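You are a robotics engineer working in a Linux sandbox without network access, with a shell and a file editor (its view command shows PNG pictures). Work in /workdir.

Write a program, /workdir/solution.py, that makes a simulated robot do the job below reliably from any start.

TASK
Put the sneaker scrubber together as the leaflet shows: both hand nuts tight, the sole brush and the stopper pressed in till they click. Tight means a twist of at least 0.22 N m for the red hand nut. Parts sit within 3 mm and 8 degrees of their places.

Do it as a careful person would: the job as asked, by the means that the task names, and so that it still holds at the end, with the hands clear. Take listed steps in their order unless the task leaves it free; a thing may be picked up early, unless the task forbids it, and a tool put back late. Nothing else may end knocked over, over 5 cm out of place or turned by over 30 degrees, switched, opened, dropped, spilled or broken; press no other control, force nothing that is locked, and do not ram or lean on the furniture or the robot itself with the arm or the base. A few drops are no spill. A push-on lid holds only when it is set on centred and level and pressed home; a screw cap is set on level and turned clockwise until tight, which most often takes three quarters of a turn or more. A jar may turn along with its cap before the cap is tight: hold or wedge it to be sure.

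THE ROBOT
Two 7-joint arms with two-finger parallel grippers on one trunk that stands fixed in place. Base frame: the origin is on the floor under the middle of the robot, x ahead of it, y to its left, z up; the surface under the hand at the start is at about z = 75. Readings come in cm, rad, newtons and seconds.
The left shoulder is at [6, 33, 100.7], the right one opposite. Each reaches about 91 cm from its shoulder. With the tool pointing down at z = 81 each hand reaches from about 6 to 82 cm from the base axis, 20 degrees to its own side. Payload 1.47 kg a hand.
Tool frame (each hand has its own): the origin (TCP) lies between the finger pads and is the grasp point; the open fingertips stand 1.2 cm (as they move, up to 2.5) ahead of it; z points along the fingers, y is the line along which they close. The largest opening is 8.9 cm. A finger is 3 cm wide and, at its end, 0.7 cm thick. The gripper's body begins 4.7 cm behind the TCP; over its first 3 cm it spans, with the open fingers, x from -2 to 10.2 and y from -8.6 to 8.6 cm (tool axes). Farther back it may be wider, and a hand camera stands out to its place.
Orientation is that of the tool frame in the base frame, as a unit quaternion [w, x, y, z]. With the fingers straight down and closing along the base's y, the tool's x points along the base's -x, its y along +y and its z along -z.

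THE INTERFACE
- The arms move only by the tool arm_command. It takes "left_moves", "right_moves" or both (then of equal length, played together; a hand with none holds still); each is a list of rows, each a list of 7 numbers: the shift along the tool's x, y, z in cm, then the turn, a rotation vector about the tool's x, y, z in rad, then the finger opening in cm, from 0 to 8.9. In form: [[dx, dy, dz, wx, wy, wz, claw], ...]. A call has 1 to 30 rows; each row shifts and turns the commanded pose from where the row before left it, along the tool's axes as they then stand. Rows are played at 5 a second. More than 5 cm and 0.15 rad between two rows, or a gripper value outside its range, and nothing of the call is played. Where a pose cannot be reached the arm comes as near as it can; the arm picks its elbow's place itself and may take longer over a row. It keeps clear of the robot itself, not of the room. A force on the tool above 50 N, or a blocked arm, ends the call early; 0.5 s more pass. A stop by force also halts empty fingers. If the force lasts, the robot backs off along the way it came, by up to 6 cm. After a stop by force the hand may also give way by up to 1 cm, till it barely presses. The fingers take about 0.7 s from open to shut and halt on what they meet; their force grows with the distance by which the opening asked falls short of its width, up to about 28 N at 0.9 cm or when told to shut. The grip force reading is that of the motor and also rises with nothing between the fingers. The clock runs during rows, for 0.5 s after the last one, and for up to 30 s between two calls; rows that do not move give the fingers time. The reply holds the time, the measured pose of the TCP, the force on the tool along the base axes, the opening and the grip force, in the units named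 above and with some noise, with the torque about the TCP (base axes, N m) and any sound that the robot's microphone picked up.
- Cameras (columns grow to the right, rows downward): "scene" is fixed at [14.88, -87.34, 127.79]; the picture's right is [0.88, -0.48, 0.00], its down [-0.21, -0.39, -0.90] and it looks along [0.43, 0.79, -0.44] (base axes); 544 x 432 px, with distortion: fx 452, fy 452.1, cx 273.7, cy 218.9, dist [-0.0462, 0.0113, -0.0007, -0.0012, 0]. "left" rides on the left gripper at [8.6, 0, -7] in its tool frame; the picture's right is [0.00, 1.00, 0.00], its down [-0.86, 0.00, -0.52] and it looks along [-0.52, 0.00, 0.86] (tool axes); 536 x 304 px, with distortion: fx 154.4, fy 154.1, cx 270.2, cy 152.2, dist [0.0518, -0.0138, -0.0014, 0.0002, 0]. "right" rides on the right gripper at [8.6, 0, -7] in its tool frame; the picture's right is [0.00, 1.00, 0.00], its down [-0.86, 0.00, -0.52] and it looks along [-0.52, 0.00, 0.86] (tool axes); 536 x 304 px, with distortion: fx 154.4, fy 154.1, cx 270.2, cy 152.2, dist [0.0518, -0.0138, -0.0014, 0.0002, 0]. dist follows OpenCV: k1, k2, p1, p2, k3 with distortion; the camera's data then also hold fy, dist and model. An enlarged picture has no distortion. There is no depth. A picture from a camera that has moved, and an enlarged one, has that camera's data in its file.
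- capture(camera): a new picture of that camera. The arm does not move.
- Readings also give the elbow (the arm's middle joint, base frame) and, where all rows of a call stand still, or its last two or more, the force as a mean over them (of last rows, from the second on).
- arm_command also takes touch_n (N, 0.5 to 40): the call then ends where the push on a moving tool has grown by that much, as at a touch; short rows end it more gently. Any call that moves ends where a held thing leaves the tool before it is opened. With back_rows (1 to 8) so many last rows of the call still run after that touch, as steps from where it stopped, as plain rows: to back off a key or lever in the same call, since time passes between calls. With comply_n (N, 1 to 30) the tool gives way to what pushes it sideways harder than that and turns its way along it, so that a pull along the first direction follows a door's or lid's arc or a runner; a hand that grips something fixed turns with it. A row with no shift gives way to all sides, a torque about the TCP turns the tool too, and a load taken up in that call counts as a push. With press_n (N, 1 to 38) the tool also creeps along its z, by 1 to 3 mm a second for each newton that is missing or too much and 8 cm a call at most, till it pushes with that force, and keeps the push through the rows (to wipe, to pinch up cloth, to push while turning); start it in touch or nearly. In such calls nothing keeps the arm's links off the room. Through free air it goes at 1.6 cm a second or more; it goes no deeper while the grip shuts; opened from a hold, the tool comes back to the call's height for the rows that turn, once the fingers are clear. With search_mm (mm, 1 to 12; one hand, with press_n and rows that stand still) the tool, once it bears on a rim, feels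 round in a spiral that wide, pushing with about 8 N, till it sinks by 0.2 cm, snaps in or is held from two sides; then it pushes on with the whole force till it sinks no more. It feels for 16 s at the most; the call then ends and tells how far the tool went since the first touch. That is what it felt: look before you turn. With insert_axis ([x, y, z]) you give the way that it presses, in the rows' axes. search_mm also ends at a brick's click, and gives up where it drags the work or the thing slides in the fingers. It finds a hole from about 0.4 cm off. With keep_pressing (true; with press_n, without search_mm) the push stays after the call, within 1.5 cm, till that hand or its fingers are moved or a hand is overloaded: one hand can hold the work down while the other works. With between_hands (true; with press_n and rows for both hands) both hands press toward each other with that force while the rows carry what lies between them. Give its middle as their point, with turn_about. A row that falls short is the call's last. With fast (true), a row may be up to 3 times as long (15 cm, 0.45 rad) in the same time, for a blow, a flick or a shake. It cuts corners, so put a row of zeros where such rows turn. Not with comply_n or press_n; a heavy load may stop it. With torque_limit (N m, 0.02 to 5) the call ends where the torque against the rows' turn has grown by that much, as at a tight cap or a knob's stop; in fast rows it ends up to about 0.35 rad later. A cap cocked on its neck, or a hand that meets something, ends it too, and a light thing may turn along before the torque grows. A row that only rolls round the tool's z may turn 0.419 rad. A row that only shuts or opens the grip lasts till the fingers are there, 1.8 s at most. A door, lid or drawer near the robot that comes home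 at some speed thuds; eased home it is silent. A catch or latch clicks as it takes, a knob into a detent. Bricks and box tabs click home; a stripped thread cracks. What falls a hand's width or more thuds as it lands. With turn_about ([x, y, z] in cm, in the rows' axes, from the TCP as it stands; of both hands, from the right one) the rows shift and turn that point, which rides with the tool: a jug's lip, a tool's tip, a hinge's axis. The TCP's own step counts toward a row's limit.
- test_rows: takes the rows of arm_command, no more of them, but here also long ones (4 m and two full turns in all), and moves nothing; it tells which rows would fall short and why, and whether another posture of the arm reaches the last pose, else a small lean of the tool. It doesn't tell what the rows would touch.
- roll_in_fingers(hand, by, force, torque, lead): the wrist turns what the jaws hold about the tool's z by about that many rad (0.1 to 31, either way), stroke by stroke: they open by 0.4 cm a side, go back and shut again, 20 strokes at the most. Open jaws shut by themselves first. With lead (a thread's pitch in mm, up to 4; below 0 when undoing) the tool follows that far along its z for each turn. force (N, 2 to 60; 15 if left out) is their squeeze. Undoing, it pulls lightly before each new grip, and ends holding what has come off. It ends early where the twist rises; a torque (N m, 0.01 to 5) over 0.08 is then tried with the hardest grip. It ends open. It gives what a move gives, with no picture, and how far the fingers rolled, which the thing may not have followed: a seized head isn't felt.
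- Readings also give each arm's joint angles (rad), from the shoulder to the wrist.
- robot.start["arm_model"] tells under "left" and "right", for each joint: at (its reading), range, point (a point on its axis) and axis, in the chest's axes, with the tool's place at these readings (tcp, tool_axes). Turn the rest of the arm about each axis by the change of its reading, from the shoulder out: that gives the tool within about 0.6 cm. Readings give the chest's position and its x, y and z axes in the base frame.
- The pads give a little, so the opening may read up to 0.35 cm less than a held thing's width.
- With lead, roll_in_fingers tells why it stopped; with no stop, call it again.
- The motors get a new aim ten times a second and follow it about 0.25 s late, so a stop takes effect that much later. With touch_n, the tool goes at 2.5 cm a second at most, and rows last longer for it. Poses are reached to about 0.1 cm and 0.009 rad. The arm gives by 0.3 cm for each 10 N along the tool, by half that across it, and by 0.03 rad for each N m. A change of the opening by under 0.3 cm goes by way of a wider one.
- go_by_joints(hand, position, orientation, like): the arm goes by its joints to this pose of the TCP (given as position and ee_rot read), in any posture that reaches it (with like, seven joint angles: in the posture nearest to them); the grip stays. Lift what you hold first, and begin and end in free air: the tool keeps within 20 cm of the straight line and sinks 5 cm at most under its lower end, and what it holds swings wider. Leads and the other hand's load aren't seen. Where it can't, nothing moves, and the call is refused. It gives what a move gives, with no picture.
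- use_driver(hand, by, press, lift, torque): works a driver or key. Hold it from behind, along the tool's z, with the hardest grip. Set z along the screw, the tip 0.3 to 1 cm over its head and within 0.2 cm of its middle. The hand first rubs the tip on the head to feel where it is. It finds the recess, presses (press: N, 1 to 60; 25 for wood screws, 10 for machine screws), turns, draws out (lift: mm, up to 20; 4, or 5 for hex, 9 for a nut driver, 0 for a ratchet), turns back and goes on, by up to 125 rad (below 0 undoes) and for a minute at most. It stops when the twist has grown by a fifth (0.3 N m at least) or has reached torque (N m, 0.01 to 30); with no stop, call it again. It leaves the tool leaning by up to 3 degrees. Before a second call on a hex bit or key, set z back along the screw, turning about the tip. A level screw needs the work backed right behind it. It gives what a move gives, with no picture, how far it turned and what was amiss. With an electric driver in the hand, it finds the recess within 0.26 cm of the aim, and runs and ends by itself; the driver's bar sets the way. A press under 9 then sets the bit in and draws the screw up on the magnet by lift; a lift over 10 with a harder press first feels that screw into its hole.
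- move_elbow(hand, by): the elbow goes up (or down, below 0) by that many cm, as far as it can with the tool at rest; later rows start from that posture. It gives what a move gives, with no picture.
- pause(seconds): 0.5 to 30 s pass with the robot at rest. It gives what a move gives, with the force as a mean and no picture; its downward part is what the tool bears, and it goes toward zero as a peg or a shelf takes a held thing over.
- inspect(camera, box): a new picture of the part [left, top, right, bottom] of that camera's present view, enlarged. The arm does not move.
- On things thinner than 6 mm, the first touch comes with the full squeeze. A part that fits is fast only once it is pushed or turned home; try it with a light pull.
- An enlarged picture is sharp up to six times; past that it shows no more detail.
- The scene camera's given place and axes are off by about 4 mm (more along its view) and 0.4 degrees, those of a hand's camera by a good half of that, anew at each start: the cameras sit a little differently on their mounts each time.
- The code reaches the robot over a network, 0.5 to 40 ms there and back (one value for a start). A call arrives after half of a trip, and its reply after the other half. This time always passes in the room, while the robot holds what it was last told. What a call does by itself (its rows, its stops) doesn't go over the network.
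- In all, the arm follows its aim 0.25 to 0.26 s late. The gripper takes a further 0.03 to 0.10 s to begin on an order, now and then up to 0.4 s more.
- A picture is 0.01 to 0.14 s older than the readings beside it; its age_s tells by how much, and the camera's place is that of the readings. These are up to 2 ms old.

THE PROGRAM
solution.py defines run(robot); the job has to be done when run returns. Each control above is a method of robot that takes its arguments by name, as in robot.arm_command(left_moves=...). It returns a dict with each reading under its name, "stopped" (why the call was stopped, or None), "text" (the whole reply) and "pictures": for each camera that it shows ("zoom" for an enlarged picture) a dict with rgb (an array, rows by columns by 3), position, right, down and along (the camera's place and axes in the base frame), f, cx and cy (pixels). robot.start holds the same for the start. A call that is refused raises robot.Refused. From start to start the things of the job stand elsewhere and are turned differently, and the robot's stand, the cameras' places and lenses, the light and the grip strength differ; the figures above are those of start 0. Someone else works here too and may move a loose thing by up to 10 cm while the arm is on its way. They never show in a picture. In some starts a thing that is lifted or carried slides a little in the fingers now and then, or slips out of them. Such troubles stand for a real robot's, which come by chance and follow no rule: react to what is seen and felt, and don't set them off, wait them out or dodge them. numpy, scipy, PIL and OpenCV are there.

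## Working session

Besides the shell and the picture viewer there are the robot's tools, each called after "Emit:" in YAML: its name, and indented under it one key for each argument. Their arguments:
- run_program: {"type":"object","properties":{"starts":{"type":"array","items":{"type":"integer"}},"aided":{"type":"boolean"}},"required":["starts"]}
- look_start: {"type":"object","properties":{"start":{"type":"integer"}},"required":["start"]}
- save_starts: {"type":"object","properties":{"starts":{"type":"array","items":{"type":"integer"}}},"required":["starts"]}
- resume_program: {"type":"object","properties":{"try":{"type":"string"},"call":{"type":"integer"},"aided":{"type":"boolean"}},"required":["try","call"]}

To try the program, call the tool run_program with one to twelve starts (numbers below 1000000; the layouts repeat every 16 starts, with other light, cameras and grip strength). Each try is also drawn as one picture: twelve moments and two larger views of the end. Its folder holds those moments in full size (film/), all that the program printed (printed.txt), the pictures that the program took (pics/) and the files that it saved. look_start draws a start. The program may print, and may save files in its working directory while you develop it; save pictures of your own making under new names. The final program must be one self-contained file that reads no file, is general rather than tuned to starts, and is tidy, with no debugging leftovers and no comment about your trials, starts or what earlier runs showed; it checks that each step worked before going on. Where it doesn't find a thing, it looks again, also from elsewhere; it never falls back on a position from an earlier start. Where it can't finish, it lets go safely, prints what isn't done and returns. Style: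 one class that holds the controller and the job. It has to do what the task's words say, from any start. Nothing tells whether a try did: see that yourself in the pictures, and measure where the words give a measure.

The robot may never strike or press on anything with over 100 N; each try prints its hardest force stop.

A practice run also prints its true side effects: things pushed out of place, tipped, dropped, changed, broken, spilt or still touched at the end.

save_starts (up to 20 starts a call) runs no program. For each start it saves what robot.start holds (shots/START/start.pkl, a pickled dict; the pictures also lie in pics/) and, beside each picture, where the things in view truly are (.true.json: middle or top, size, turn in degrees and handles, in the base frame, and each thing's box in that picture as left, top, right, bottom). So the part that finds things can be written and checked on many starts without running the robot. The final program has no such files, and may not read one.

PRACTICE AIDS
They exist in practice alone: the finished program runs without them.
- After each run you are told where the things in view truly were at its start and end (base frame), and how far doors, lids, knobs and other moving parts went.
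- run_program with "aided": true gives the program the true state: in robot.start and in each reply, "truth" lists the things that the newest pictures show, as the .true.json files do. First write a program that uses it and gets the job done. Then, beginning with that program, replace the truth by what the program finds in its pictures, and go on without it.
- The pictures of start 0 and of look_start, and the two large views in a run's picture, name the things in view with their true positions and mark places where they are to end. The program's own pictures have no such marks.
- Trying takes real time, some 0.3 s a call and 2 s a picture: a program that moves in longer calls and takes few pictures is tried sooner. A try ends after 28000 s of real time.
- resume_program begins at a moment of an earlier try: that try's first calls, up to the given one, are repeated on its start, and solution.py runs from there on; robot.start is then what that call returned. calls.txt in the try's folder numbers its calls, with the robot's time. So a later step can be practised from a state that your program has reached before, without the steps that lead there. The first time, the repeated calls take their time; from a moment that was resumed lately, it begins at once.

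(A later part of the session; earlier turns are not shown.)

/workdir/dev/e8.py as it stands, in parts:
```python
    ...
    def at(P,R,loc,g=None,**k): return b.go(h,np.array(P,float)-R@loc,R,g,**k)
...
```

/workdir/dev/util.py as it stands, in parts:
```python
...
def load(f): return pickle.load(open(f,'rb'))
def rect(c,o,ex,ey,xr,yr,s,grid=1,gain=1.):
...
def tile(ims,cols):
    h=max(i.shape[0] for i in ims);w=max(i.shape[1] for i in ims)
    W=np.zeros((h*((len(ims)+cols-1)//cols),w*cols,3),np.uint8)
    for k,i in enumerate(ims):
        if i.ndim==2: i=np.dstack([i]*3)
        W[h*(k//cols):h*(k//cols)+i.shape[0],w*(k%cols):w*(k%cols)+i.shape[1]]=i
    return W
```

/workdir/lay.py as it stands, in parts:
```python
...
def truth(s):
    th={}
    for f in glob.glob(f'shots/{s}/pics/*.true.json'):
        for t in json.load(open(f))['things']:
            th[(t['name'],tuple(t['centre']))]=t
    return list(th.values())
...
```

View /workdir/m1.png

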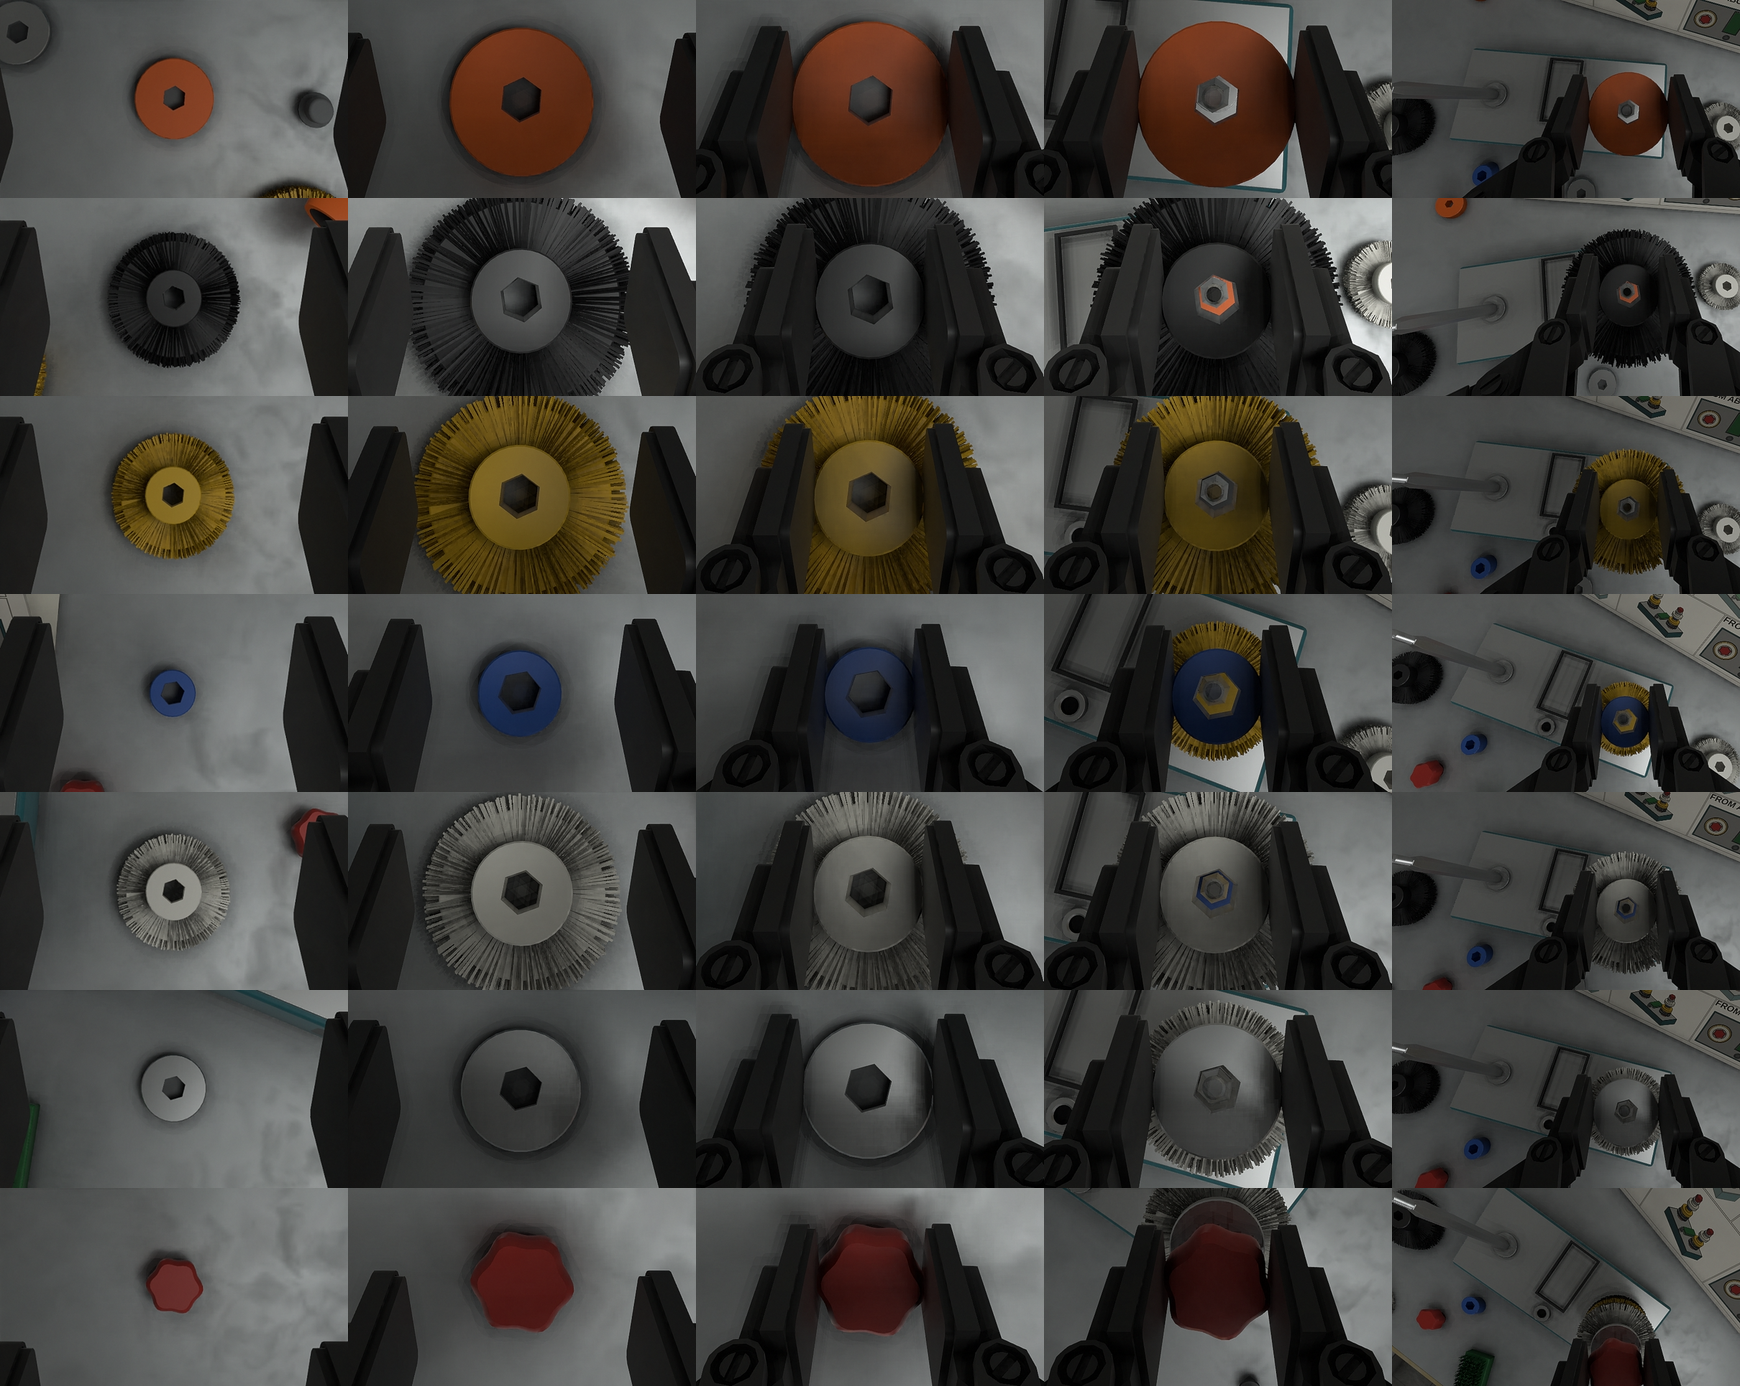

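```bash
cd /workdir && ls runs/006_start4/*.pkl | xargs -n1 basename | tr '\n' ' '; cat > t.py <<'EOF'
from dev.util import *
import glob
ims=[]
for r,s in (('007',0),('007',7),('006',4),('006',11),('006',12),('006',14)):
    cs=[load(f) for f in glob.glob(f'runs/{r}_start{s}/sv_*.pkl')]
    c=min(cs,key=lambda c:np.linalg.norm(c['position'][:2]-np.array([80,-5])))
    ims.append(rect(c,[0,0,75],[0,-1,0],[-1,0,0],(-30,40),(-95,-55),7,grid=10,gain=1.3))
cv2.imwrite('m2.png',tile(ims,3))
EOF
python3 t.py
```

```text
J.pkl cal_left0.pkl cal_left1.pkl cal_left2.pkl cal_left3.pkl cal_right0.pkl cal_right1.pkl cal_right2.pkl cal_right3.pkl fin_left4.pkl fin_left8.pkl fin_right4.pkl fin_right8.pkl leaflet.pkl sv_38_-3.pkl sv_38_-32.pkl sv_38_26.pkl sv_57_-3.pkl sv_57_-32.pkl sv_57_26.pkl sv_76_-3.pkl sv_76_-32.pkl sv_76_26.pkl truth.pkl wide_-3.pkl wide_-32.pkl wide_26.pkl 
```

View /workdir/m2.png

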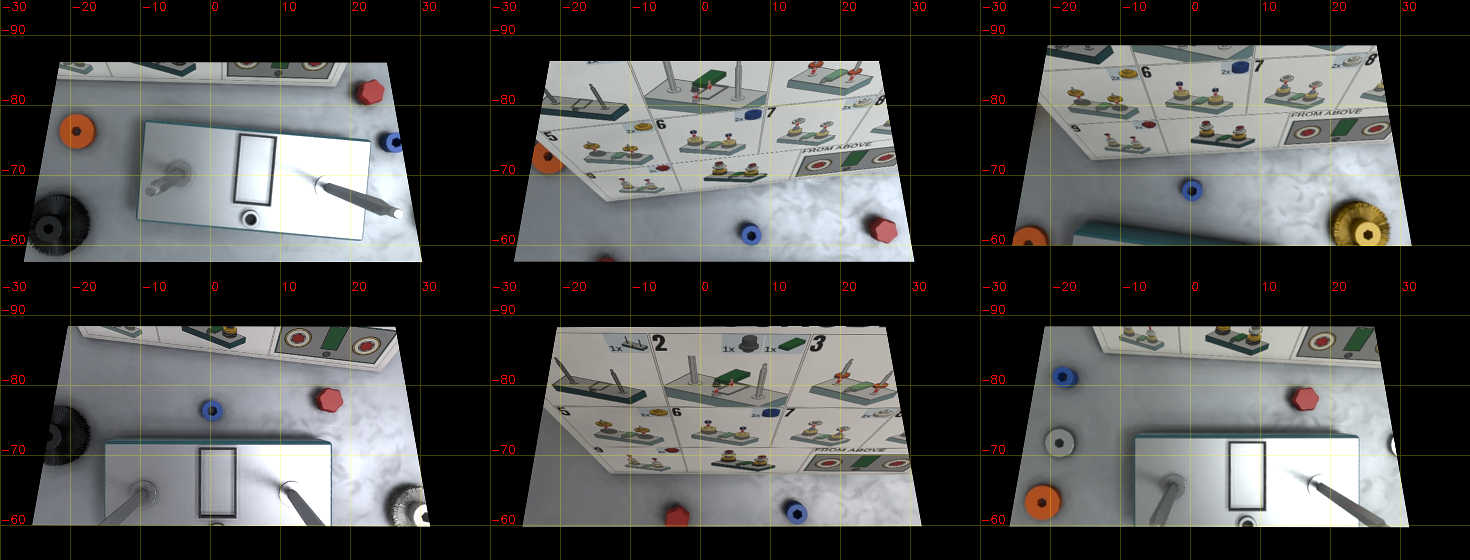

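```bash
cd /workdir && mkdir -p src && cat > src/a_head.py <<'EOF'
"""Put the sneaker scrubber together in the leaflet's order.

Lengths are in cm, angles in rad, and places in the robot's base frame. A hand's
stance is (x, y, z, heading, tilt) of its TCP: the fingers lean out of the vertical
by the tilt, towards the heading, and always close along a level line. At a tilt of
45 degrees a part is pinched with the pads' lower corners, so that the hand's camera
looks straight down its bore and a spindle can pass in front of the gripper's body.
"""
from collections import namedtuple
from types import SimpleNamespace

import cv2
import numpy as np
from scipy.ndimage import gaussian_filter1d
from scipy.optimize import least_squares
from scipy.spatial.transform import Rotation

HANDS = {"left": 1, "right": -1}
UP = np.array([0.0, 0.0, 1.0])

# The scrubber's base in its own frame: x runs through both spindles.
TABLE, PLATE, HEX_TOP, SPINDLE_TOP = 75.0, 80.0, 92.5, 95.0
BODY_HALF, PLATE_HALF = (14.5, 6.5), (14.1, 6.1)
FRAME_Y, FRAME_HALF, FRAME_WALL, FRAME_TOP = 1.4, (2.05, 4.05), 0.3, 80.6
SOCKET_Y, SPINDLE_X, BORE = -4.7, 9.2, 0.67
PITCH, TIGHT = 0.125, 0.3
LEAFLET_HALF, LEAFLET_TOP, LEAFLET_LEAN = 21.0, 104.0, 0.3

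# width: across the grip; floor: lowest height of the pads on the part; seat: height of
# its underside when home; fold: how often it fits in one turn (0: at any angle);
# tilts: those of the hand, in degrees, that leave room for the spindle, best first.
Kind = namedtuple("Kind", "name paint radius height width floor seat fold tilts")
STOPPER = Kind("stopper", "grey", 1.05, 2.3, 1.5, 1.05, 80.2, 0, (45, 30, 15, 0))
SOLE = Kind("sole brush", "green", 4.3, 3.0, 4.0, 0.8, 80.0, 2, (15, 0, 30))
ORANGE = Kind("orange ring", "orange", 2.4, 1.0, 4.8, 0.12, 80.4, 6, (45,))
BLACK = Kind("black brush", "black", 4.2, 3.2, 3.4, 2.15, 81.4, 6, (45,))
YELLOW = Kind("yellow brush", "yellow", 3.9, 3.2, 3.4, 2.15, 84.6, 6, (45,))
BLUE = Kind("blue spacer", "blue", 1.4, 1.8, 2.8, 0.25, 87.8, 6, (45, 33, 22))
WHITE = Kind("white brush", "grey", 3.6, 3.2, 3.4, 2.15, 89.6, 6, (45, 30, 15))
STEEL = Kind("steel ring", "grey", 2.0, 0.8, 4.0, 0.12, 92.8, 6, (45, 30, 15))
NUT = Kind("hand nut", "red", 1.7, 2.4, 3.4, 0.5, 94.4, 0, (45, 30, 15, 0))
STACK = (ORANGE, BLACK, YELLOW, BLUE, WHITE, STEEL, NUT)
BRUSHES = (BLACK, YELLOW, WHITE)
KINDS = (STOPPER, SOLE) + STACK
HUES = {"red": (-2, 10), "orange": (19, 10), "yellow": (45, 13), "green": (132, 25),
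        "teal": (186, 20), "blue": (224, 16)}

# The hand's camera in the tool frame; the columns are its right, down and along.
CAMERA_AT = np.array([8.55, 0.0, -7.0])
CAMERA_AXES = np.array([[0, 1, 0], [-0.8562, 0, -0.5166], [-0.5166, 0, 0.8562]]).T


# ---------------------------------------------------------------- geometry

def wrap(angle, period=2 * np.pi):
    return (angle + period / 2) % period - period / 2


def spin(angle):
    """Rotation matrix about the vertical."""
    return Rotation.from_rotvec(angle * UP).as_matrix()


def to_world(frame, points):
    """Points given in a frame (x, y, yaw) that stands on the floor."""
    return np.asarray(points, float) @ spin(frame[2]).T + [frame[0], frame[1], 0]


def to_frame(frame, points):
    return (np.asarray(points, float) - [frame[0], frame[1], 0]) @ spin(frame[2])


def attitude(heading, tilt):
    """The tool's axes, as columns, for one heading and tilt or arrays of them."""
    heading, tilt = np.broadcast_arrays(heading, tilt)
    ch, sh, ct, st = np.cos(heading), np.sin(heading), np.cos(tilt), np.sin(tilt)
    x, z = np.stack([ct * ch, ct * sh, st], -1), np.stack([st * ch, st * sh, -ct], -1)
    return np.stack([x, np.cross(z, x), z], -1)


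def rectangle(half, centre_y, count):
    """Points on a level rectangle's sides, and their outward normals."""
    normals = np.repeat([[1.0, 0, 0], [-1, 0, 0], [0, -1, 0], [0, 1, 0]], count, 0)
    along = np.tile(np.linspace(-0.85, 0.85, count), 4)[:, None]
    return (normals + along * np.cross(UP, normals)) * [*half, 0] + [0, centre_y, 0], normals


def base_edges(eye):
    """Edge points of the base as seen from eye, with normals from dark to bright."""
    plate, plate_out = rectangle(PLATE_HALF, 0, 24)
    outer, outer_out = rectangle(np.add(FRAME_HALF, FRAME_WALL), FRAME_Y, 10)
    inner, inner_out = rectangle(FRAME_HALF, FRAME_Y, 10)
    frame, normals = np.vstack([outer[:30], inner]), np.vstack([outer_out[:30], -inner_out])
    frame[:, 2] = np.where(((eye - frame) * normals).sum(1) > 0, PLATE, FRAME_TOP)
    rim = np.array([spin(a)[:, 0] for a in np.arange(16) * np.pi / 8])
    socket = BORE * rim + [0, SOCKET_Y, FRAME_TOP]
    return np.vstack([plate + PLATE * UP, frame, socket]), np.vstack([-plate_out, normals, rim])


EOF
cat > src/b_vision.py <<'EOF'
# ---------------------------------------------------------------- pictures

def mounted(view, mount):
    """The view with its camera placed by the tool's pose and the mount's small error."""
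    turn = Rotation.from_rotvec(mount[3:]).as_matrix()
    return dict(view, eye=view["tcp"] + view["tool"] @ (CAMERA_AT + mount[:3]),
                axes=view["tool"] @ turn @ CAMERA_AXES)


def project(view, points):
    rays = (points - view["eye"]) @ view["axes"]
    return view["f"] * rays[..., :2] / rays[..., 2:] + [view["cx"], view["cy"]]


def make_grid(centre, half, scale):
    """A level raster with scale cells to the cm; rows run along x, columns along y."""
    cells = np.round(np.multiply(half, [scale, scale])).astype(int)
    return SimpleNamespace(origin=np.asarray(centre[:2]) - cells / scale,
                           shape=tuple(2 * cells + 1), scale=scale)


def flatten(view, image, grid, z):
    """An image of the view's size laid out on the grid at height z; NaN where unseen."""
    lens = np.array([[view["f"], 0, view["cx"]], [0, view["f"], view["cy"]], [0, 0, 1]])
    plane = np.column_stack([[0, 1 / grid.scale, 0], [1 / grid.scale, 0, 0],
                             np.append(grid.origin, z) - view["eye"]])
    return cv2.warpPerspective(np.float32(image), lens @ view["axes"].T @ plane, grid.shape[::-1],
                               flags=cv2.INTER_LINEAR | cv2.WARP_INVERSE_MAP,
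                               borderValue=(np.nan,) * 3)


def painted(rgb, paint):
    """Mask of one paint in an image whose colours are relative to the table's."""
    hue, saturation, value = cv2.split(cv2.cvtColor(np.nan_to_num(rgb), cv2.COLOR_RGB2HSV))
    if paint == "black":
        return np.float32((saturation < 0.3) & (value < 0.6) & (value > 0))
    if paint == "grey":
        return np.float32((saturation < 0.22) & (value > 0.15))
    middle, spread = HUES[paint]
    return np.float32((abs(wrap(hue - middle, 360)) < spread) & (saturation > 0.2))


def edges(rgb):
    """Edge strength from 0 to about 1, as complex numbers of twice the normal's angle."""
    shade = cv2.GaussianBlur(np.log(rgb + 0.1), (0, 0), 0.8)
    along_x, along_y = np.gradient(shade, axis=(0, 1))
    field = np.nan_to_num(((along_x + 1j * along_y) ** 2).mean(2))
    return field / (cv2.dilate(abs(field), np.ones((3, 3))) + 0.025 ** 2)


def correlate(field, kernel):
    """The field's mean under a kernel, at every cell; both may be complex."""
    kernel = kernel / abs(kernel).sum()
    total = cv2.filter2D(np.float32(field.real), -1, np.float32(kernel.real), borderType=cv2.BORDER_CONSTANT)
    if np.iscomplexobj(kernel):
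        total += cv2.filter2D(np.float32(field.imag), -1, np.float32(kernel.imag), borderType=cv2.BORDER_CONSTANT)
    return total


def offsets(reach, scale):
    """The cells of a kernel as complex numbers x + iy."""
    steps = np.arange(-int(reach * scale + 3), int(reach * scale + 3) + 1) / scale
    return steps[:, None] + 1j * steps


def annulus(inner, outer, scale):
    """Kernel for the edges that run round the centre between two radii."""
    cells = offsets(outer, scale)
    outside = (abs(cells) - np.clip(abs(cells), inner, outer)) * scale
    return np.exp(-2 * outside ** 2 + 2j * np.angle(cells))


def find_round(view, kind, grid, z):
    """Turned parts standing at height z, told by their paint and their circles."""
    scale, face = grid.scale, kind.width / 2
    top = flatten(view, view["rgb"], grid, z + kind.height)
    field = edges(top)
    cues = [correlate(field, annulus(face - 0.03, face, scale))]
    if kind is STOPPER:
        flange = edges(flatten(view, view["rgb"], grid, z + 0.9))
        cues += [correlate(flange, annulus(kind.radius, kind.radius, scale)),
                 1 - 1.5 * correlate(abs(field), abs(annulus(0, 0.4, scale)))]
    else:
        cues.append(correlate(field, annulus(BORE - 0.03, BORE + 0.03, scale)))
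    if kind in BRUSHES:
        top = flatten(view, view["rgb"], grid, z + 1.8)
        cues.append(-2 * correlate(edges(top), annulus(face + 0.4, kind.radius - 0.3, scale)))
    inner = face if kind in BRUSHES else 0 if kind is STOPPER else BORE + 0.2
    cover = correlate(painted(top, kind.paint), abs(annulus(inner, kind.radius - 0.3, scale)))
    score = np.prod(np.clip(cues, 0, 1), 0) ** (1 / len(cues)) * np.clip(2 * cover - 0.2, 0, 1)
    peaks = (score > 0.25) & (score == cv2.dilate(score, np.ones((int(3 * scale) | 1,) * 2)))
    cells = np.indices(grid.shape)
    found = []
    for peak in np.argwhere(peaks):
        distance = np.hypot(*(cells - peak[:, None, None]))
        weight = np.maximum(score - 0.8 * score[tuple(peak)], 0) * (distance < 3)
        middle = grid.origin + (cells * weight).sum((1, 2)) / weight.sum() / scale
        flats = (field[abs(distance / scale - BORE) < 0.1] ** 3).sum()
        found.append(SimpleNamespace(kind=kind, at=np.append(middle, z), yaw=np.angle(flats) / 6,
                                     score=float(score[tuple(peak)])))
    return found


def find_solid(view, kind, grid, z):
    """The nut or the sole brush standing at height z, told by its painted cross-section."""
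    levels, size = ((0.9, 2.2), (3.15, 3.35)) if kind is NUT else ((0.1, 2.4), (4.0, 8.0))
    mask = np.min([painted(flatten(view, view["rgb"], grid, z + h), kind.paint) for h in levels], 0)
    speck = np.ones((int(0.3 * grid.scale) | 1,) * 2)
    mask = cv2.morphologyEx(cv2.morphologyEx(np.uint8(mask), cv2.MORPH_CLOSE, speck), cv2.MORPH_OPEN, speck)
    found = []
    for outline in cv2.findContours(mask, cv2.RETR_EXTERNAL, cv2.CHAIN_APPROX_NONE)[0]:
        hull = np.float32(cv2.convexHull(outline)[:, 0, ::-1] / grid.scale)
        middle, sides, degrees = cv2.minAreaRect(hull)
        score = 1 - 2 * abs((np.sort(sides) + 1 / grid.scale) / size - 1).max()
        if score > 0.25:
            yaw = np.radians(degrees + 90 * (sides[0] > sides[1]))
            found.append(SimpleNamespace(kind=kind, at=np.append(grid.origin + middle, z), yaw=yaw, score=score))
    return found


def find_parts(view, kind, centre, half):
    """Parts of a kind within half of centre, their undersides at its height; best first."""
    scale = min(40.0, view["f"] / np.linalg.norm(view["eye"] - centre))
    grid = make_grid(centre, np.add(half, kind.radius + 0.3), scale)
    found = (find_solid if kind in (NUT, SOLE) else find_round)(view, kind, grid, centre[2])
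    return sorted((p for p in found if np.all(abs(p.at - centre)[:2] <= half)), key=lambda p: -p.score)


def mosaic(views, z, measure, pool=np.nanmean):
    """A measure of the pictures over the whole table at height z, and its coarse grid."""
    fine, coarse = (make_grid((60, 0), (42, 66), scale) for scale in (10, 2))
    layers = []
    for view in views:
        rgb = flatten(view, view["rgb"], fine, z)
        layer = np.pad(np.where(np.isnan(rgb[..., 0]), np.nan, measure(rgb)), 2, "edge")
        layers.append(layer.reshape(coarse.shape[0], 5, -1, 5).mean((1, 3)))
    layers = np.array(layers)
    layers[:, np.isnan(layers).all(0)] = 0
    return pool(layers, 0), coarse


def best_frame(grid, yaws, rate):
    """The frame (x, y, yaw) at which the map that rate gives for a yaw is highest."""
    best = (-np.inf, None)
    for yaw in yaws:
        _, score, _, cell = cv2.minMaxLoc(rate(yaw))
        if score > best[0]:
            best = score, np.append(grid.origin + np.divide(cell[::-1], grid.scale), yaw)
    return best


def find_base(views):
    """Score and rough frame of the base, from its edges and its teal rim."""
    field, grid = mosaic(views, PLATE, edges)
    teal, _ = mosaic(views, PLATE, lambda rgb: painted(rgb, "teal"), np.nanmax)
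    points, normals = base_edges(1000 * UP)
    cells = offsets(17, grid.scale)

    def rate(yaw):
        outline = np.zeros_like(cells)
        rows, columns, _ = np.round(points @ spin(yaw).T * grid.scale).astype(int).T + len(cells) // 2
        outline[rows, columns] = ((normals[:, 0] + 1j * normals[:, 1]) * np.exp(1j * yaw)) ** 2
        local = cells * np.exp(-1j * yaw)
        beyond = np.maximum(abs(local.real) - PLATE_HALF[0], abs(local.imag) - PLATE_HALF[1])
        return correlate(field, outline) + 0.2 * correlate(teal, 1.0 * (abs(beyond - 0.2) < 0.3))

    return best_frame(grid, np.radians(np.arange(0, 360, 2)), rate)


def find_leaflet(views, base):
    """Frame of the middle of the leaflet's foot: a straight edge with print behind it."""
    field, grid = mosaic(views, TABLE, edges)
    busy, _ = mosaic(views, TABLE, lambda rgb: abs(edges(rgb)) > 0.6)
    behind = (grid.origin[0] + np.arange(grid.shape[0]) / grid.scale > base[0] + 10)[:, None]
    cells = offsets(LEAFLET_HALF + 5, grid.scale)

    def rate(yaw):
        local = cells * np.exp(-1j * yaw)
        within = abs(local.imag) < LEAFLET_HALF
        sheet = within & (abs(local.real - 1.5) < 1.5)
        around = ~sheet & (abs(local.imag) < LEAFLET_HALF + 4) & (abs(local.real + 0.5) < 2.5)
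        foot = (within & (abs(local.real) < 0.4)) * np.exp(2j * yaw)
        return behind * (correlate(field, foot) + correlate(busy, 1.0 * sheet) - 2 * correlate(busy, 1.0 * around))

    return best_frame(grid, np.radians(np.arange(-30, 31, 1.5)), rate)[1]


def trace_base(view, base, reach):
    """Where the base's edges lie within reach pixels of where they are expected."""
    points, normals = base_edges(to_frame(base, view["eye"]))
    pixels = project(view, to_world(base, points))
    tangents = project(view, to_world(base, points + 0.01 * np.cross(normals, UP))) - pixels
    across = tangents[:, ::-1] * [1, -1] / np.linalg.norm(tangents, axis=1)[:, None]
    steps = np.arange(-reach - 2, reach + 2.01, 0.25)
    lines = np.float32(pixels[:, None] + steps[:, None] * across[:, None])
    red = cv2.remap(cv2.GaussianBlur(view["rgb"][..., 0], (0, 0), 0.7), lines, None,
                    cv2.INTER_LINEAR, borderValue=np.nan)
    slope = np.nan_to_num(4 * gaussian_filter1d(red, 2, axis=1, order=1)[:, 7:-7])
    rows, best = np.arange(len(slope)), slope[:, 1:-1].argmax(1) + 1
    before, peak, after = (slope[rows, best + k] for k in (-1, 0, 1))
    shift = steps[best + 7] + 0.125 * np.clip((before - after) / (before - 2 * peak + after - 1e-9), -2, 2)
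    seen = (peak > 0.02) & (peak >= np.maximum(before, after))
    return points[seen], (pixels + shift[:, None] * across)[seen], across[seen]


def fit_base(views, base, mounts, reaches, free_mounts):
    """Fit the base's frame, and if asked the cameras' mounts, to its edges in the views.

    Also gives the number of edge points per view that agree with the result.
    """
    def unpack(x):
        return dict(zip(HANDS, x[3:].reshape(2, 6))) if free_mounts else mounts

    def misses(x):
        return np.concatenate([
            ((project(mounted(view, unpack(x)[view["hand"]]), to_world(x, points)) - pixels) * across).sum(1)
            for view, (points, pixels, across) in zip(views, traces)])

    x = np.concatenate([base] + [mounts[hand] for hand in HANDS if free_mounts])
    guess, trust = x, np.array(([0.1, 0.1, 1] + 2 * [0.3, 0.3, 0.3, 9, 9, 9])[:len(x)])
    for reach in reaches:
        traces = [trace_base(mounted(view, unpack(x)[view["hand"]]), x, reach) for view in views]
        x = least_squares(lambda x: np.append(misses(x), trust * (x - guess)), x, loss="cauchy", f_scale=reach / 5).x
    return x[:3], unpack(x), (abs(misses(x)) < 0.6).sum() / len(views)


EOF
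cat > dev/tv.py <<'EOF'
import pickle,glob,sys,time,numpy as np,cv2
np.set_printoptions(precision=2,suppress=True,linewidth=170)
exec(open('/workdir/src/a_head.py').read()+open('/workdir/src/b_vision.py').read())
from dev.util import tile,load
def oldview(f,h,white,m=np.zeros(6)):
    c=load(f);p,R=c['pose'][h]
    return mounted(dict(rgb=np.float32(c['rgb']/white),f=c['f'],cx=c['cx'],cy=c['cy'],tcp=p,tool=R,hand=h),m)
EOF
cat > t.py <<'EOF'
from dev.tv import *
from lay import truth
for s in (0,7):
    d=f'runs/007_start{s}/';V=[];W={}
    for h,pat in(('left','sv_*_30'),('right','sv_*_-*')):
        fs=glob.glob(d+pat+'.pkl');W[h]=np.median(np.concatenate([load(f)['rgb'].reshape(-1,3) for f in fs]),0)
        V+=[oldview(f,h,W[h]) for f in fs]
    t=time.time();sc,b=find_base(V);print(sc,b,np.degrees(b[2]),time.time()-t)
    C=[oldview(d+f'cal_{h}{i}.pkl',h,W[h]) for h in HANDS for i in range(4)]
    b,M,n=fit_base(C,b,{h:np.zeros(6) for h in HANDS},(14,6,2.5,2),True);print(b,M,n,time.time()-t)
    V=[mounted(v,M[v['hand']]) for v in V]
    print(find_leaflet(V,b),time.time()-t);T=truth(s)
    for k in KINDS:
        F=[p for v in V for p in find_parts(v,k,np.array([*v['eye'][:2],75])-[2,0,0],(15,27))]
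        tt=[np.array(u['centre'][:2]) for u in T if u['name'].split()[0]==k.name.split()[0] or u['name'].endswith(k.name)]
        print(k.name,[(round(float(p.score),2),*((round(float(e),2),) if (e:=min([np.linalg.norm(p.at[:2]-u) for u in tt]+[99]))<1 else p.at[:2].round().tolist())) for p in sorted(F,key=lambda p:-p.score)[:9]])
    print(time.time()-t)
EOF
python3 t.py
```

```text
0.48481202125549316 [70.    -5.5    4.608] 264.0 2.0921285152435303
[69.965 -5.74   4.622] {'left': array([ 0.152, -0.155, -0.246,  0.001, -0.   ,  0.004]), 'right': array([-0.006,  0.215,  0.184,  0.005,  0.002,  0.004])} 125.75 2.254804849624634
[83.     5.    -0.026] 4.04694938659668
stopper [(0.67, 47.0, -33.0), (0.66, 47.0, -33.0), (0.56, 64.0, -6.0), (0.55, 66.0, -6.0), (0.44, 68.0, 8.0), (0.43, 67.0, -32.0), (0.4, 73.0, -43.0), (0.37, 47.0, 21.0), (0.35, 41.0, -42.0)]
sole brush [(0.94, 0.11), (0.93, 0.22)]
orange ring [(0.68, 0.06), (0.67, 0.12), (0.62, 0.08), (0.61, 0.07), (0.58, 0.09), (0.52, 0.06)]
black brush [(0.38, 0.03), (0.37, 0.06), (0.32, 0.11), (0.3, 0.05)]
yellow brush [(0.27, 0.11)]
blue spacer [(0.66, 0.06), (0.65, 0.04), (0.62, 0.02), (0.3, 0.08)]
white brush [(0.48, 63.0, 21.0), (0.46, 70.0, -45.0), (0.46, 63.0, 21.0), (0.32, 63.0, 21.0)]
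steel ring [(0.6, 0.04), (0.53, 0.05), (0.52, 0.08), (0.49, 0.05), (0.43, 47.0, 23.0), (0.41, 65.0, -33.0), (0.39, 63.0, 23.0), (0.36, 64.0, -33.0), (0.33, 70.0, -46.0)]
hand nut [(0.9, 0.05), (0.89, 0.07), (0.86, 0.03), (0.86, 0.07), (0.85, 0.06)]
9.278578281402588
0.47960376739501953 [48.5   -9.     4.747] 272.0 2.2564425468444824
[48.518 -9.196  4.738] {'left': array([ 0.178,  0.203, -0.188,  0.003,  0.002,  0.003]), 'right': array([ 0.174,  0.178, -0.322,  0.001, -0.004,  0.002])} 119.875 2.4274654388427734
[68.5   -7.5    0.131] 4.439626216888428
stopper [(0.61, 33.0, 18.0), (0.56, 44.0, -10.0), (0.52, 43.0, -10.0), (0.49, 33.0, 18.0), (0.42, 49.0, -35.0), (0.4, 34.0, 9.0), (0.37, 31.0, -41.0), (0.37, 43.0, 5.0), (0.37, 42.0, 2.0)]
sole brush [(0.96, 0.22)]
orange ring [(0.68, 0.1), (0.67, 0.13), (0.65, 0.04), (0.37, 0.11)]
black brush [(0.29, 0.1), (0.28, 0.09), (0.28, 0.08), (0.25, 0.07), (0.25, 0.15)]
yellow brush [(0.25, 0.06)]
blue spacer [(0.62, 0.11), (0.62, 0.09), (0.62, 0.09), (0.61, 0.13), (0.57, 0.13)]
white brush [(0.45, 33.0, -44.0), (0.42, 48.0, 16.0), (0.36, 48.0, 16.0), (0.28, 48.0, 16.0), (0.28, 48.0, 16.0)]
steel ring [(0.63, 0.16), (0.6, 0.06), (0.43, 34.0, 11.0), (0.38, 48.0, 17.0), (0.38, 34.0, 8.0), (0.37, 49.0, 17.0), (0.36, 51.0, -35.0), (0.33, 49.0, 15.0), (0.33, 33.0, -44.0)]
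hand nut [(0.91, 0.09), (0.89, 0.2), (0.86, 0.12), (0.86, 0.12), (0.83, 0.09)]
9.993333339691162
```

```bash
cd /workdir && cat > t.py <<'EOF'
from dev.tv import *
from lay import truth
ims=[]
for s in (0,7):
    d=f'runs/007_start{s}/';V=[];W={}
    for h,pat in(('left','sv_*_30'),('right','sv_*_-*')):
        fs=glob.glob(d+pat+'.pkl');W[h]=np.median(np.concatenate([load(f)['rgb'].reshape(-1,3) for f in fs]),0)
        V+=[oldview(f,h,W[h]) for f in fs]
    T=truth(s)+[dict(name='stopper',centre=[47,-33] if s==0 else [33,18])]
    for k in BRUSHES+(STOPPER,STEEL):
      for u in T:
        if u['name'].split()[0]!=k.name.split()[0]: continue
        P=np.array([*u['centre'][:2],75]);v=min(V,key=lambda v:np.linalg.norm((v['eye']-P)*[2,1,0]))
        g=make_grid(P,4.8,9.5);im=flatten(v,v['rgb'],g,75+k.height);f=edges(im)
        hs=cv2.cvtColor(np.float32(np.dstack([np.degrees(np.angle(f))%360,np.ones(f.shape),abs(f)])),cv2.COLOR_HSV2BGR)
        ims.append(cv2.resize(np.uint8(np.clip(np.vstack([np.nan_to_num(im[...,::-1])*130,hs*255]),0,255)),None,fx=2,fy=2,interpolation=0))
cv2.imwrite('m2.png',tile(ims,9))
EOF
python3 t.py
```

```text
(no output)
```

View /workdir/m2.png

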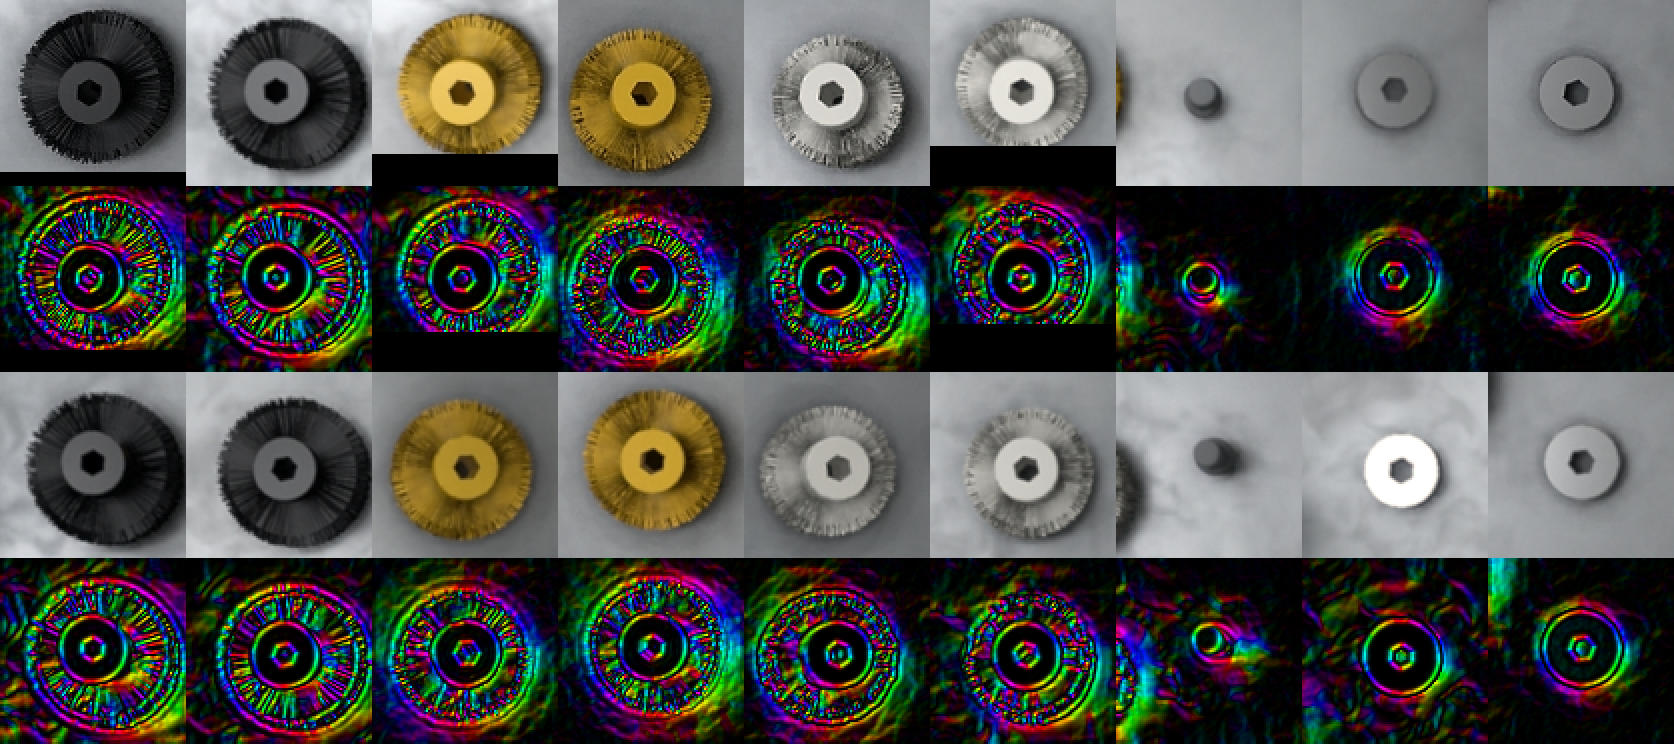

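```bash
cd /workdir && python3 - <<'EOF'
s=open('src/b_vision.py').read()
a=s.index('def find_round');b=s.index('def find_solid')
s=s[:a]+'''def find_round(view, kind, grid, z):
    """Turned parts standing at height z, told by their paint, circles and smooth top face."""
    scale, face = grid.scale, kind.width / 2
    top = flatten(view, view["rgb"], grid, z + kind.height)
    field = edges(top)
    if kind is STOPPER:
        flange = edges(flatten(view, view["rgb"], grid, z + 0.9))
        second = correlate(flange, annulus(kind.radius, kind.radius, scale))
        plain = abs(annulus(0, 0.4, scale))
    else:
        second = correlate(field, annulus(BORE - 0.03, BORE + 0.03, scale))
        plain = abs(annulus(BORE + 0.35, face - 0.3, scale))
    cues = [correlate(field, annulus(face - 0.03, face, scale)), second, 1 - 2 * correlate(abs(field), plain)]
    cover = correlate(painted(top, kind.paint), plain)
    score = np.cbrt(np.prod(np.clip(cues, 0, 1), 0)) * np.clip(2 * cover - 0.2, 0, 1)
    peaks = (score > 0.3) & (score == cv2.dilate(score, np.ones((int(3 * scale) | 1,) * 2)))
    cells = np.indices(grid.shape)
    found = []
    for peak in np.argwhere(peaks):
        distance = np.hypot(*(cells - peak[:, None, None])) / scale
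        if kind in (BLACK, WHITE) and view["eye"][2] - z > 30:
            bristles, around = (np.nan_to_num(top[abs(distance - r) < 0.4, 1]) for r in (2.7, 5.4))
            if (np.percentile(bristles, 70) < 0.55 * np.percentile(around, 70)) != (kind is BLACK):
                continue
        weight = np.maximum(score - 0.8 * score[tuple(peak)], 0) * (distance < 3 / scale)
        middle = grid.origin + (cells * weight).sum((1, 2)) / weight.sum() / scale
        flats = (field[abs(distance - BORE) < 0.1] ** 3).sum()
        found.append(SimpleNamespace(kind=kind, at=np.append(middle, z), yaw=np.angle(flats) / 6,
                                     score=float(score[tuple(peak)])))
    return found


'''+s[b:]
s=s.replace('''    if paint == "black":
        return np.float32((saturation < 0.3) & (value < 0.6) & (value > 0))
''','').replace("(saturation < 0.22) & (value > 0.15)","(saturation < 0.25) & (value > 0)")
s=s.replace("np.add(half, kind.radius + 0.3)","np.add(half, kind.radius + 1)")
open('src/b_vision.py','w').write(s)
s=open('src/a_head.py').read().replace('"black brush", "black"','"black brush", "grey"');open('src/a_head.py','w').write(s)
EOF
cat > t.py <<'EOF'
from dev.tv import *
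from lay import truth
for s in (0,7):
    d=f'runs/007_start{s}/';V=[];W={}
    for h,pat in(('left','sv_*_30'),('right','sv_*_-*')):
        fs=glob.glob(d+pat+'.pkl');W[h]=np.median(np.concatenate([load(f)['rgb'].reshape(-1,3) for f in fs]),0)
        V+=[oldview(f,h,W[h]) for f in fs]
    T=truth(s)
    for k in KINDS:
        F=[p for v in V for p in find_parts(v,k,np.array([*v['eye'][:2],75])-[2,0,0],(15,27))]
        tt=[np.array(u['centre'][:2]) for u in T if u['name'].split()[0]==k.name.split()[0] or u['name'].endswith(k.name)]
        print(k.name,[(round(float(p.score),2),*(() if (e:=min([np.linalg.norm(p.at[:2]-u) for u in tt]+[99]))<1 else p.at[:2].round().tolist())) for p in sorted(F,key=lambda p:-p.score)[:8]])
d='runs/009_start1/';x=load(d+'x.pkl');T=load(d+'truth.pkl');W=np.median(load(d+'cal_right0.pkl')['rgb'].reshape(-1,3),0)
S=to_world(x,[9.3,0,95.7])
for n,k in zip('orange black yellow blue white steel red'.split(),STACK):
    u=min([t for t in T if t['name'].startswith(n)],key=lambda t:t['centre'][1])
    o=n
    for i in range(4):
        P=np.array([*u['centre'][:2],75]) if i<3 else S
        F=find_parts(oldview(d+f'{n}{i}.pkl','right',W,x[9:15]),k,P,2)
        o+=' | '+' '.join(f"{p.score:.2f} {(p.at-P)[:2].round(2)} {wrap(np.degrees(p.yaw)-(u['yaw'] if i<3 else np.degrees(x[2])),60):.1f}" for p in F)
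    print(o)
    for i in (4,7):
        if n!='red' or i==4:
            b,_,c=fit_base([oldview(d+f'{n}{i}.pkl','right',W)],x[:3],{'right':x[9:15]},(4,2),False);print('    base',((b-x[:3])*[1,1,57.3]).round(2),c,end='')
    print()
EOF
python3 t.py
```

```text
stopper [(0.67, 47.0, -33.0), (0.66, 47.0, -33.0), (0.48, 66.0, -6.0), (0.47, 64.0, -6.0), (0.45, 68.0, 8.0), (0.39, 73.0, -44.0), (0.39, 67.0, -32.0), (0.36, 47.0, 21.0)]
sole brush [(0.96,), (0.95,)]
orange ring [(0.77,), (0.75,), (0.72,), (0.7,), (0.67,), (0.65,)]
black brush [(0.69,), (0.68,), (0.68,), (0.65,)]
yellow brush [(0.73,), (0.7,), (0.66,), (0.62,)]
blue spacer [(0.72,), (0.71,), (0.7,), (0.44,), (0.31,)]
white brush [(0.72,), (0.71,), (0.71,), (0.7,), (0.68,), (0.5, 48.0, -25.0), (0.5, 48.0, -24.0), (0.48, 47.0, -25.0)]
steel ring [(0.72,), (0.63,), (0.63,), (0.6,), (0.53, 47.0, 23.0), (0.5, 65.0, -33.0), (0.49, 64.0, -33.0), (0.49, 63.0, 23.0)]
hand nut [(0.91,), (0.88,), (0.85,), (0.85,), (0.84,)]
stopper [(0.61, 32.0, 18.0), (0.48, 33.0, 18.0), (0.48, 44.0, -10.0), (0.46, 43.0, -10.0), (0.39, 34.0, 9.0), (0.39, 49.0, -34.0), (0.37, 42.0, 2.0), (0.37, 54.0, 5.0)]
sole brush [(0.94,)]
orange ring [(0.73,), (0.72,), (0.71,), (0.47,)]
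black brush [(0.68,), (0.68,), (0.66,), (0.63,), (0.59,)]
yellow brush [(0.65,), (0.65,), (0.62,)]
blue spacer [(0.71,), (0.71,), (0.68,), (0.67,), (0.67,)]
white brush [(0.74,), (0.72,), (0.69,), (0.54, 51.0, -46.0), (0.49, 53.0, 25.0), (0.38, 44.0, -10.0), (0.33, 49.0, 0.0), (0.31, 43.0, -10.0)]
steel ring [(0.7,), (0.68,), (0.5, 34.0, 11.0), (0.49, 49.0, 17.0), (0.47, 34.0, 8.0), (0.45, 48.0, 17.0), (0.43, 51.0, -35.0), (0.42, 49.0, 15.0)]
hand nut [(0.91,), (0.89,), (0.88,), (0.88,), (0.87,)]
orange | 0.69 [ 0.04 -0.04] -0.1 | 0.61 [ 0.02 -0.01] -0.6 | 0.58 [ 0.03 -0.05] -0.1 | 0.53 [ 0. -0.] -0.6
    base [-0.01  0.08  0.05] 111.0    base [-0.    0.06  0.09] 124.0
black | 0.57 [-0.07 -0.  ] -0.2 | 0.51 [-0.05  0.  ] 0.1 | 0.44 [-0.02 -0.04] 0.3 | 0.48 [-0.01  0.  ] 0.2
    base [ 0.04  0.07 -0.01] 81.0    base [ 0.04  0.07 -0.05] 91.0
yellow | 0.63 [-0.02  0.03] 0.2 | 0.57 [-0.01  0.05] 0.5 | 0.45 [ 0.   -0.01] 0.9 | 
    base [0.04 0.04 0.05] 103.0    base [-0.02  0.05  0.08] 121.0
blue | 0.65 [-0.01  0.05] 0.0 | 0.60 [0.05 0.03] 0.2 | 0.44 [ 0.02 -0.04] -0.4 | 0.49 [-0.01 -0.01] 0.1
    base [ 0.03  0.03 -0.09] 148.0    base [-0.01  0.02  0.01] 125.0
white | 0.65 [-0.02  0.  ] 0.6 | 0.60 [-0.01 -0.03] -0.1 | 0.45 [0.01 0.01] 0.8 | 0.41 [-0.03  0.05] -1.4
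    base [0.02 0.05 0.03] 104.0    base [0.02 0.01 0.01] 120.0
steel | 0.54 [0.03 0.03] 0.3 | 0.54 [0.04 0.03] -0.4 | 0.50 [0.06 0.06] -0.4 | 0.37 [0.04 0.01] 0.6
    base [0.02 0.06 0.01] 126.0    base [ 0.01  0.02 -0.03] 123.0
red | 0.88 [-0.04 -0.08] 0.2 | 0.91 [ 0.05 -0.04] 0.5 | 0.38 [ 0.07 -0.1 ] 5.2 | 0.36 [ 0.45 -0.03] -8.4
    base [-0.    0.03  0.07] 153.0
```

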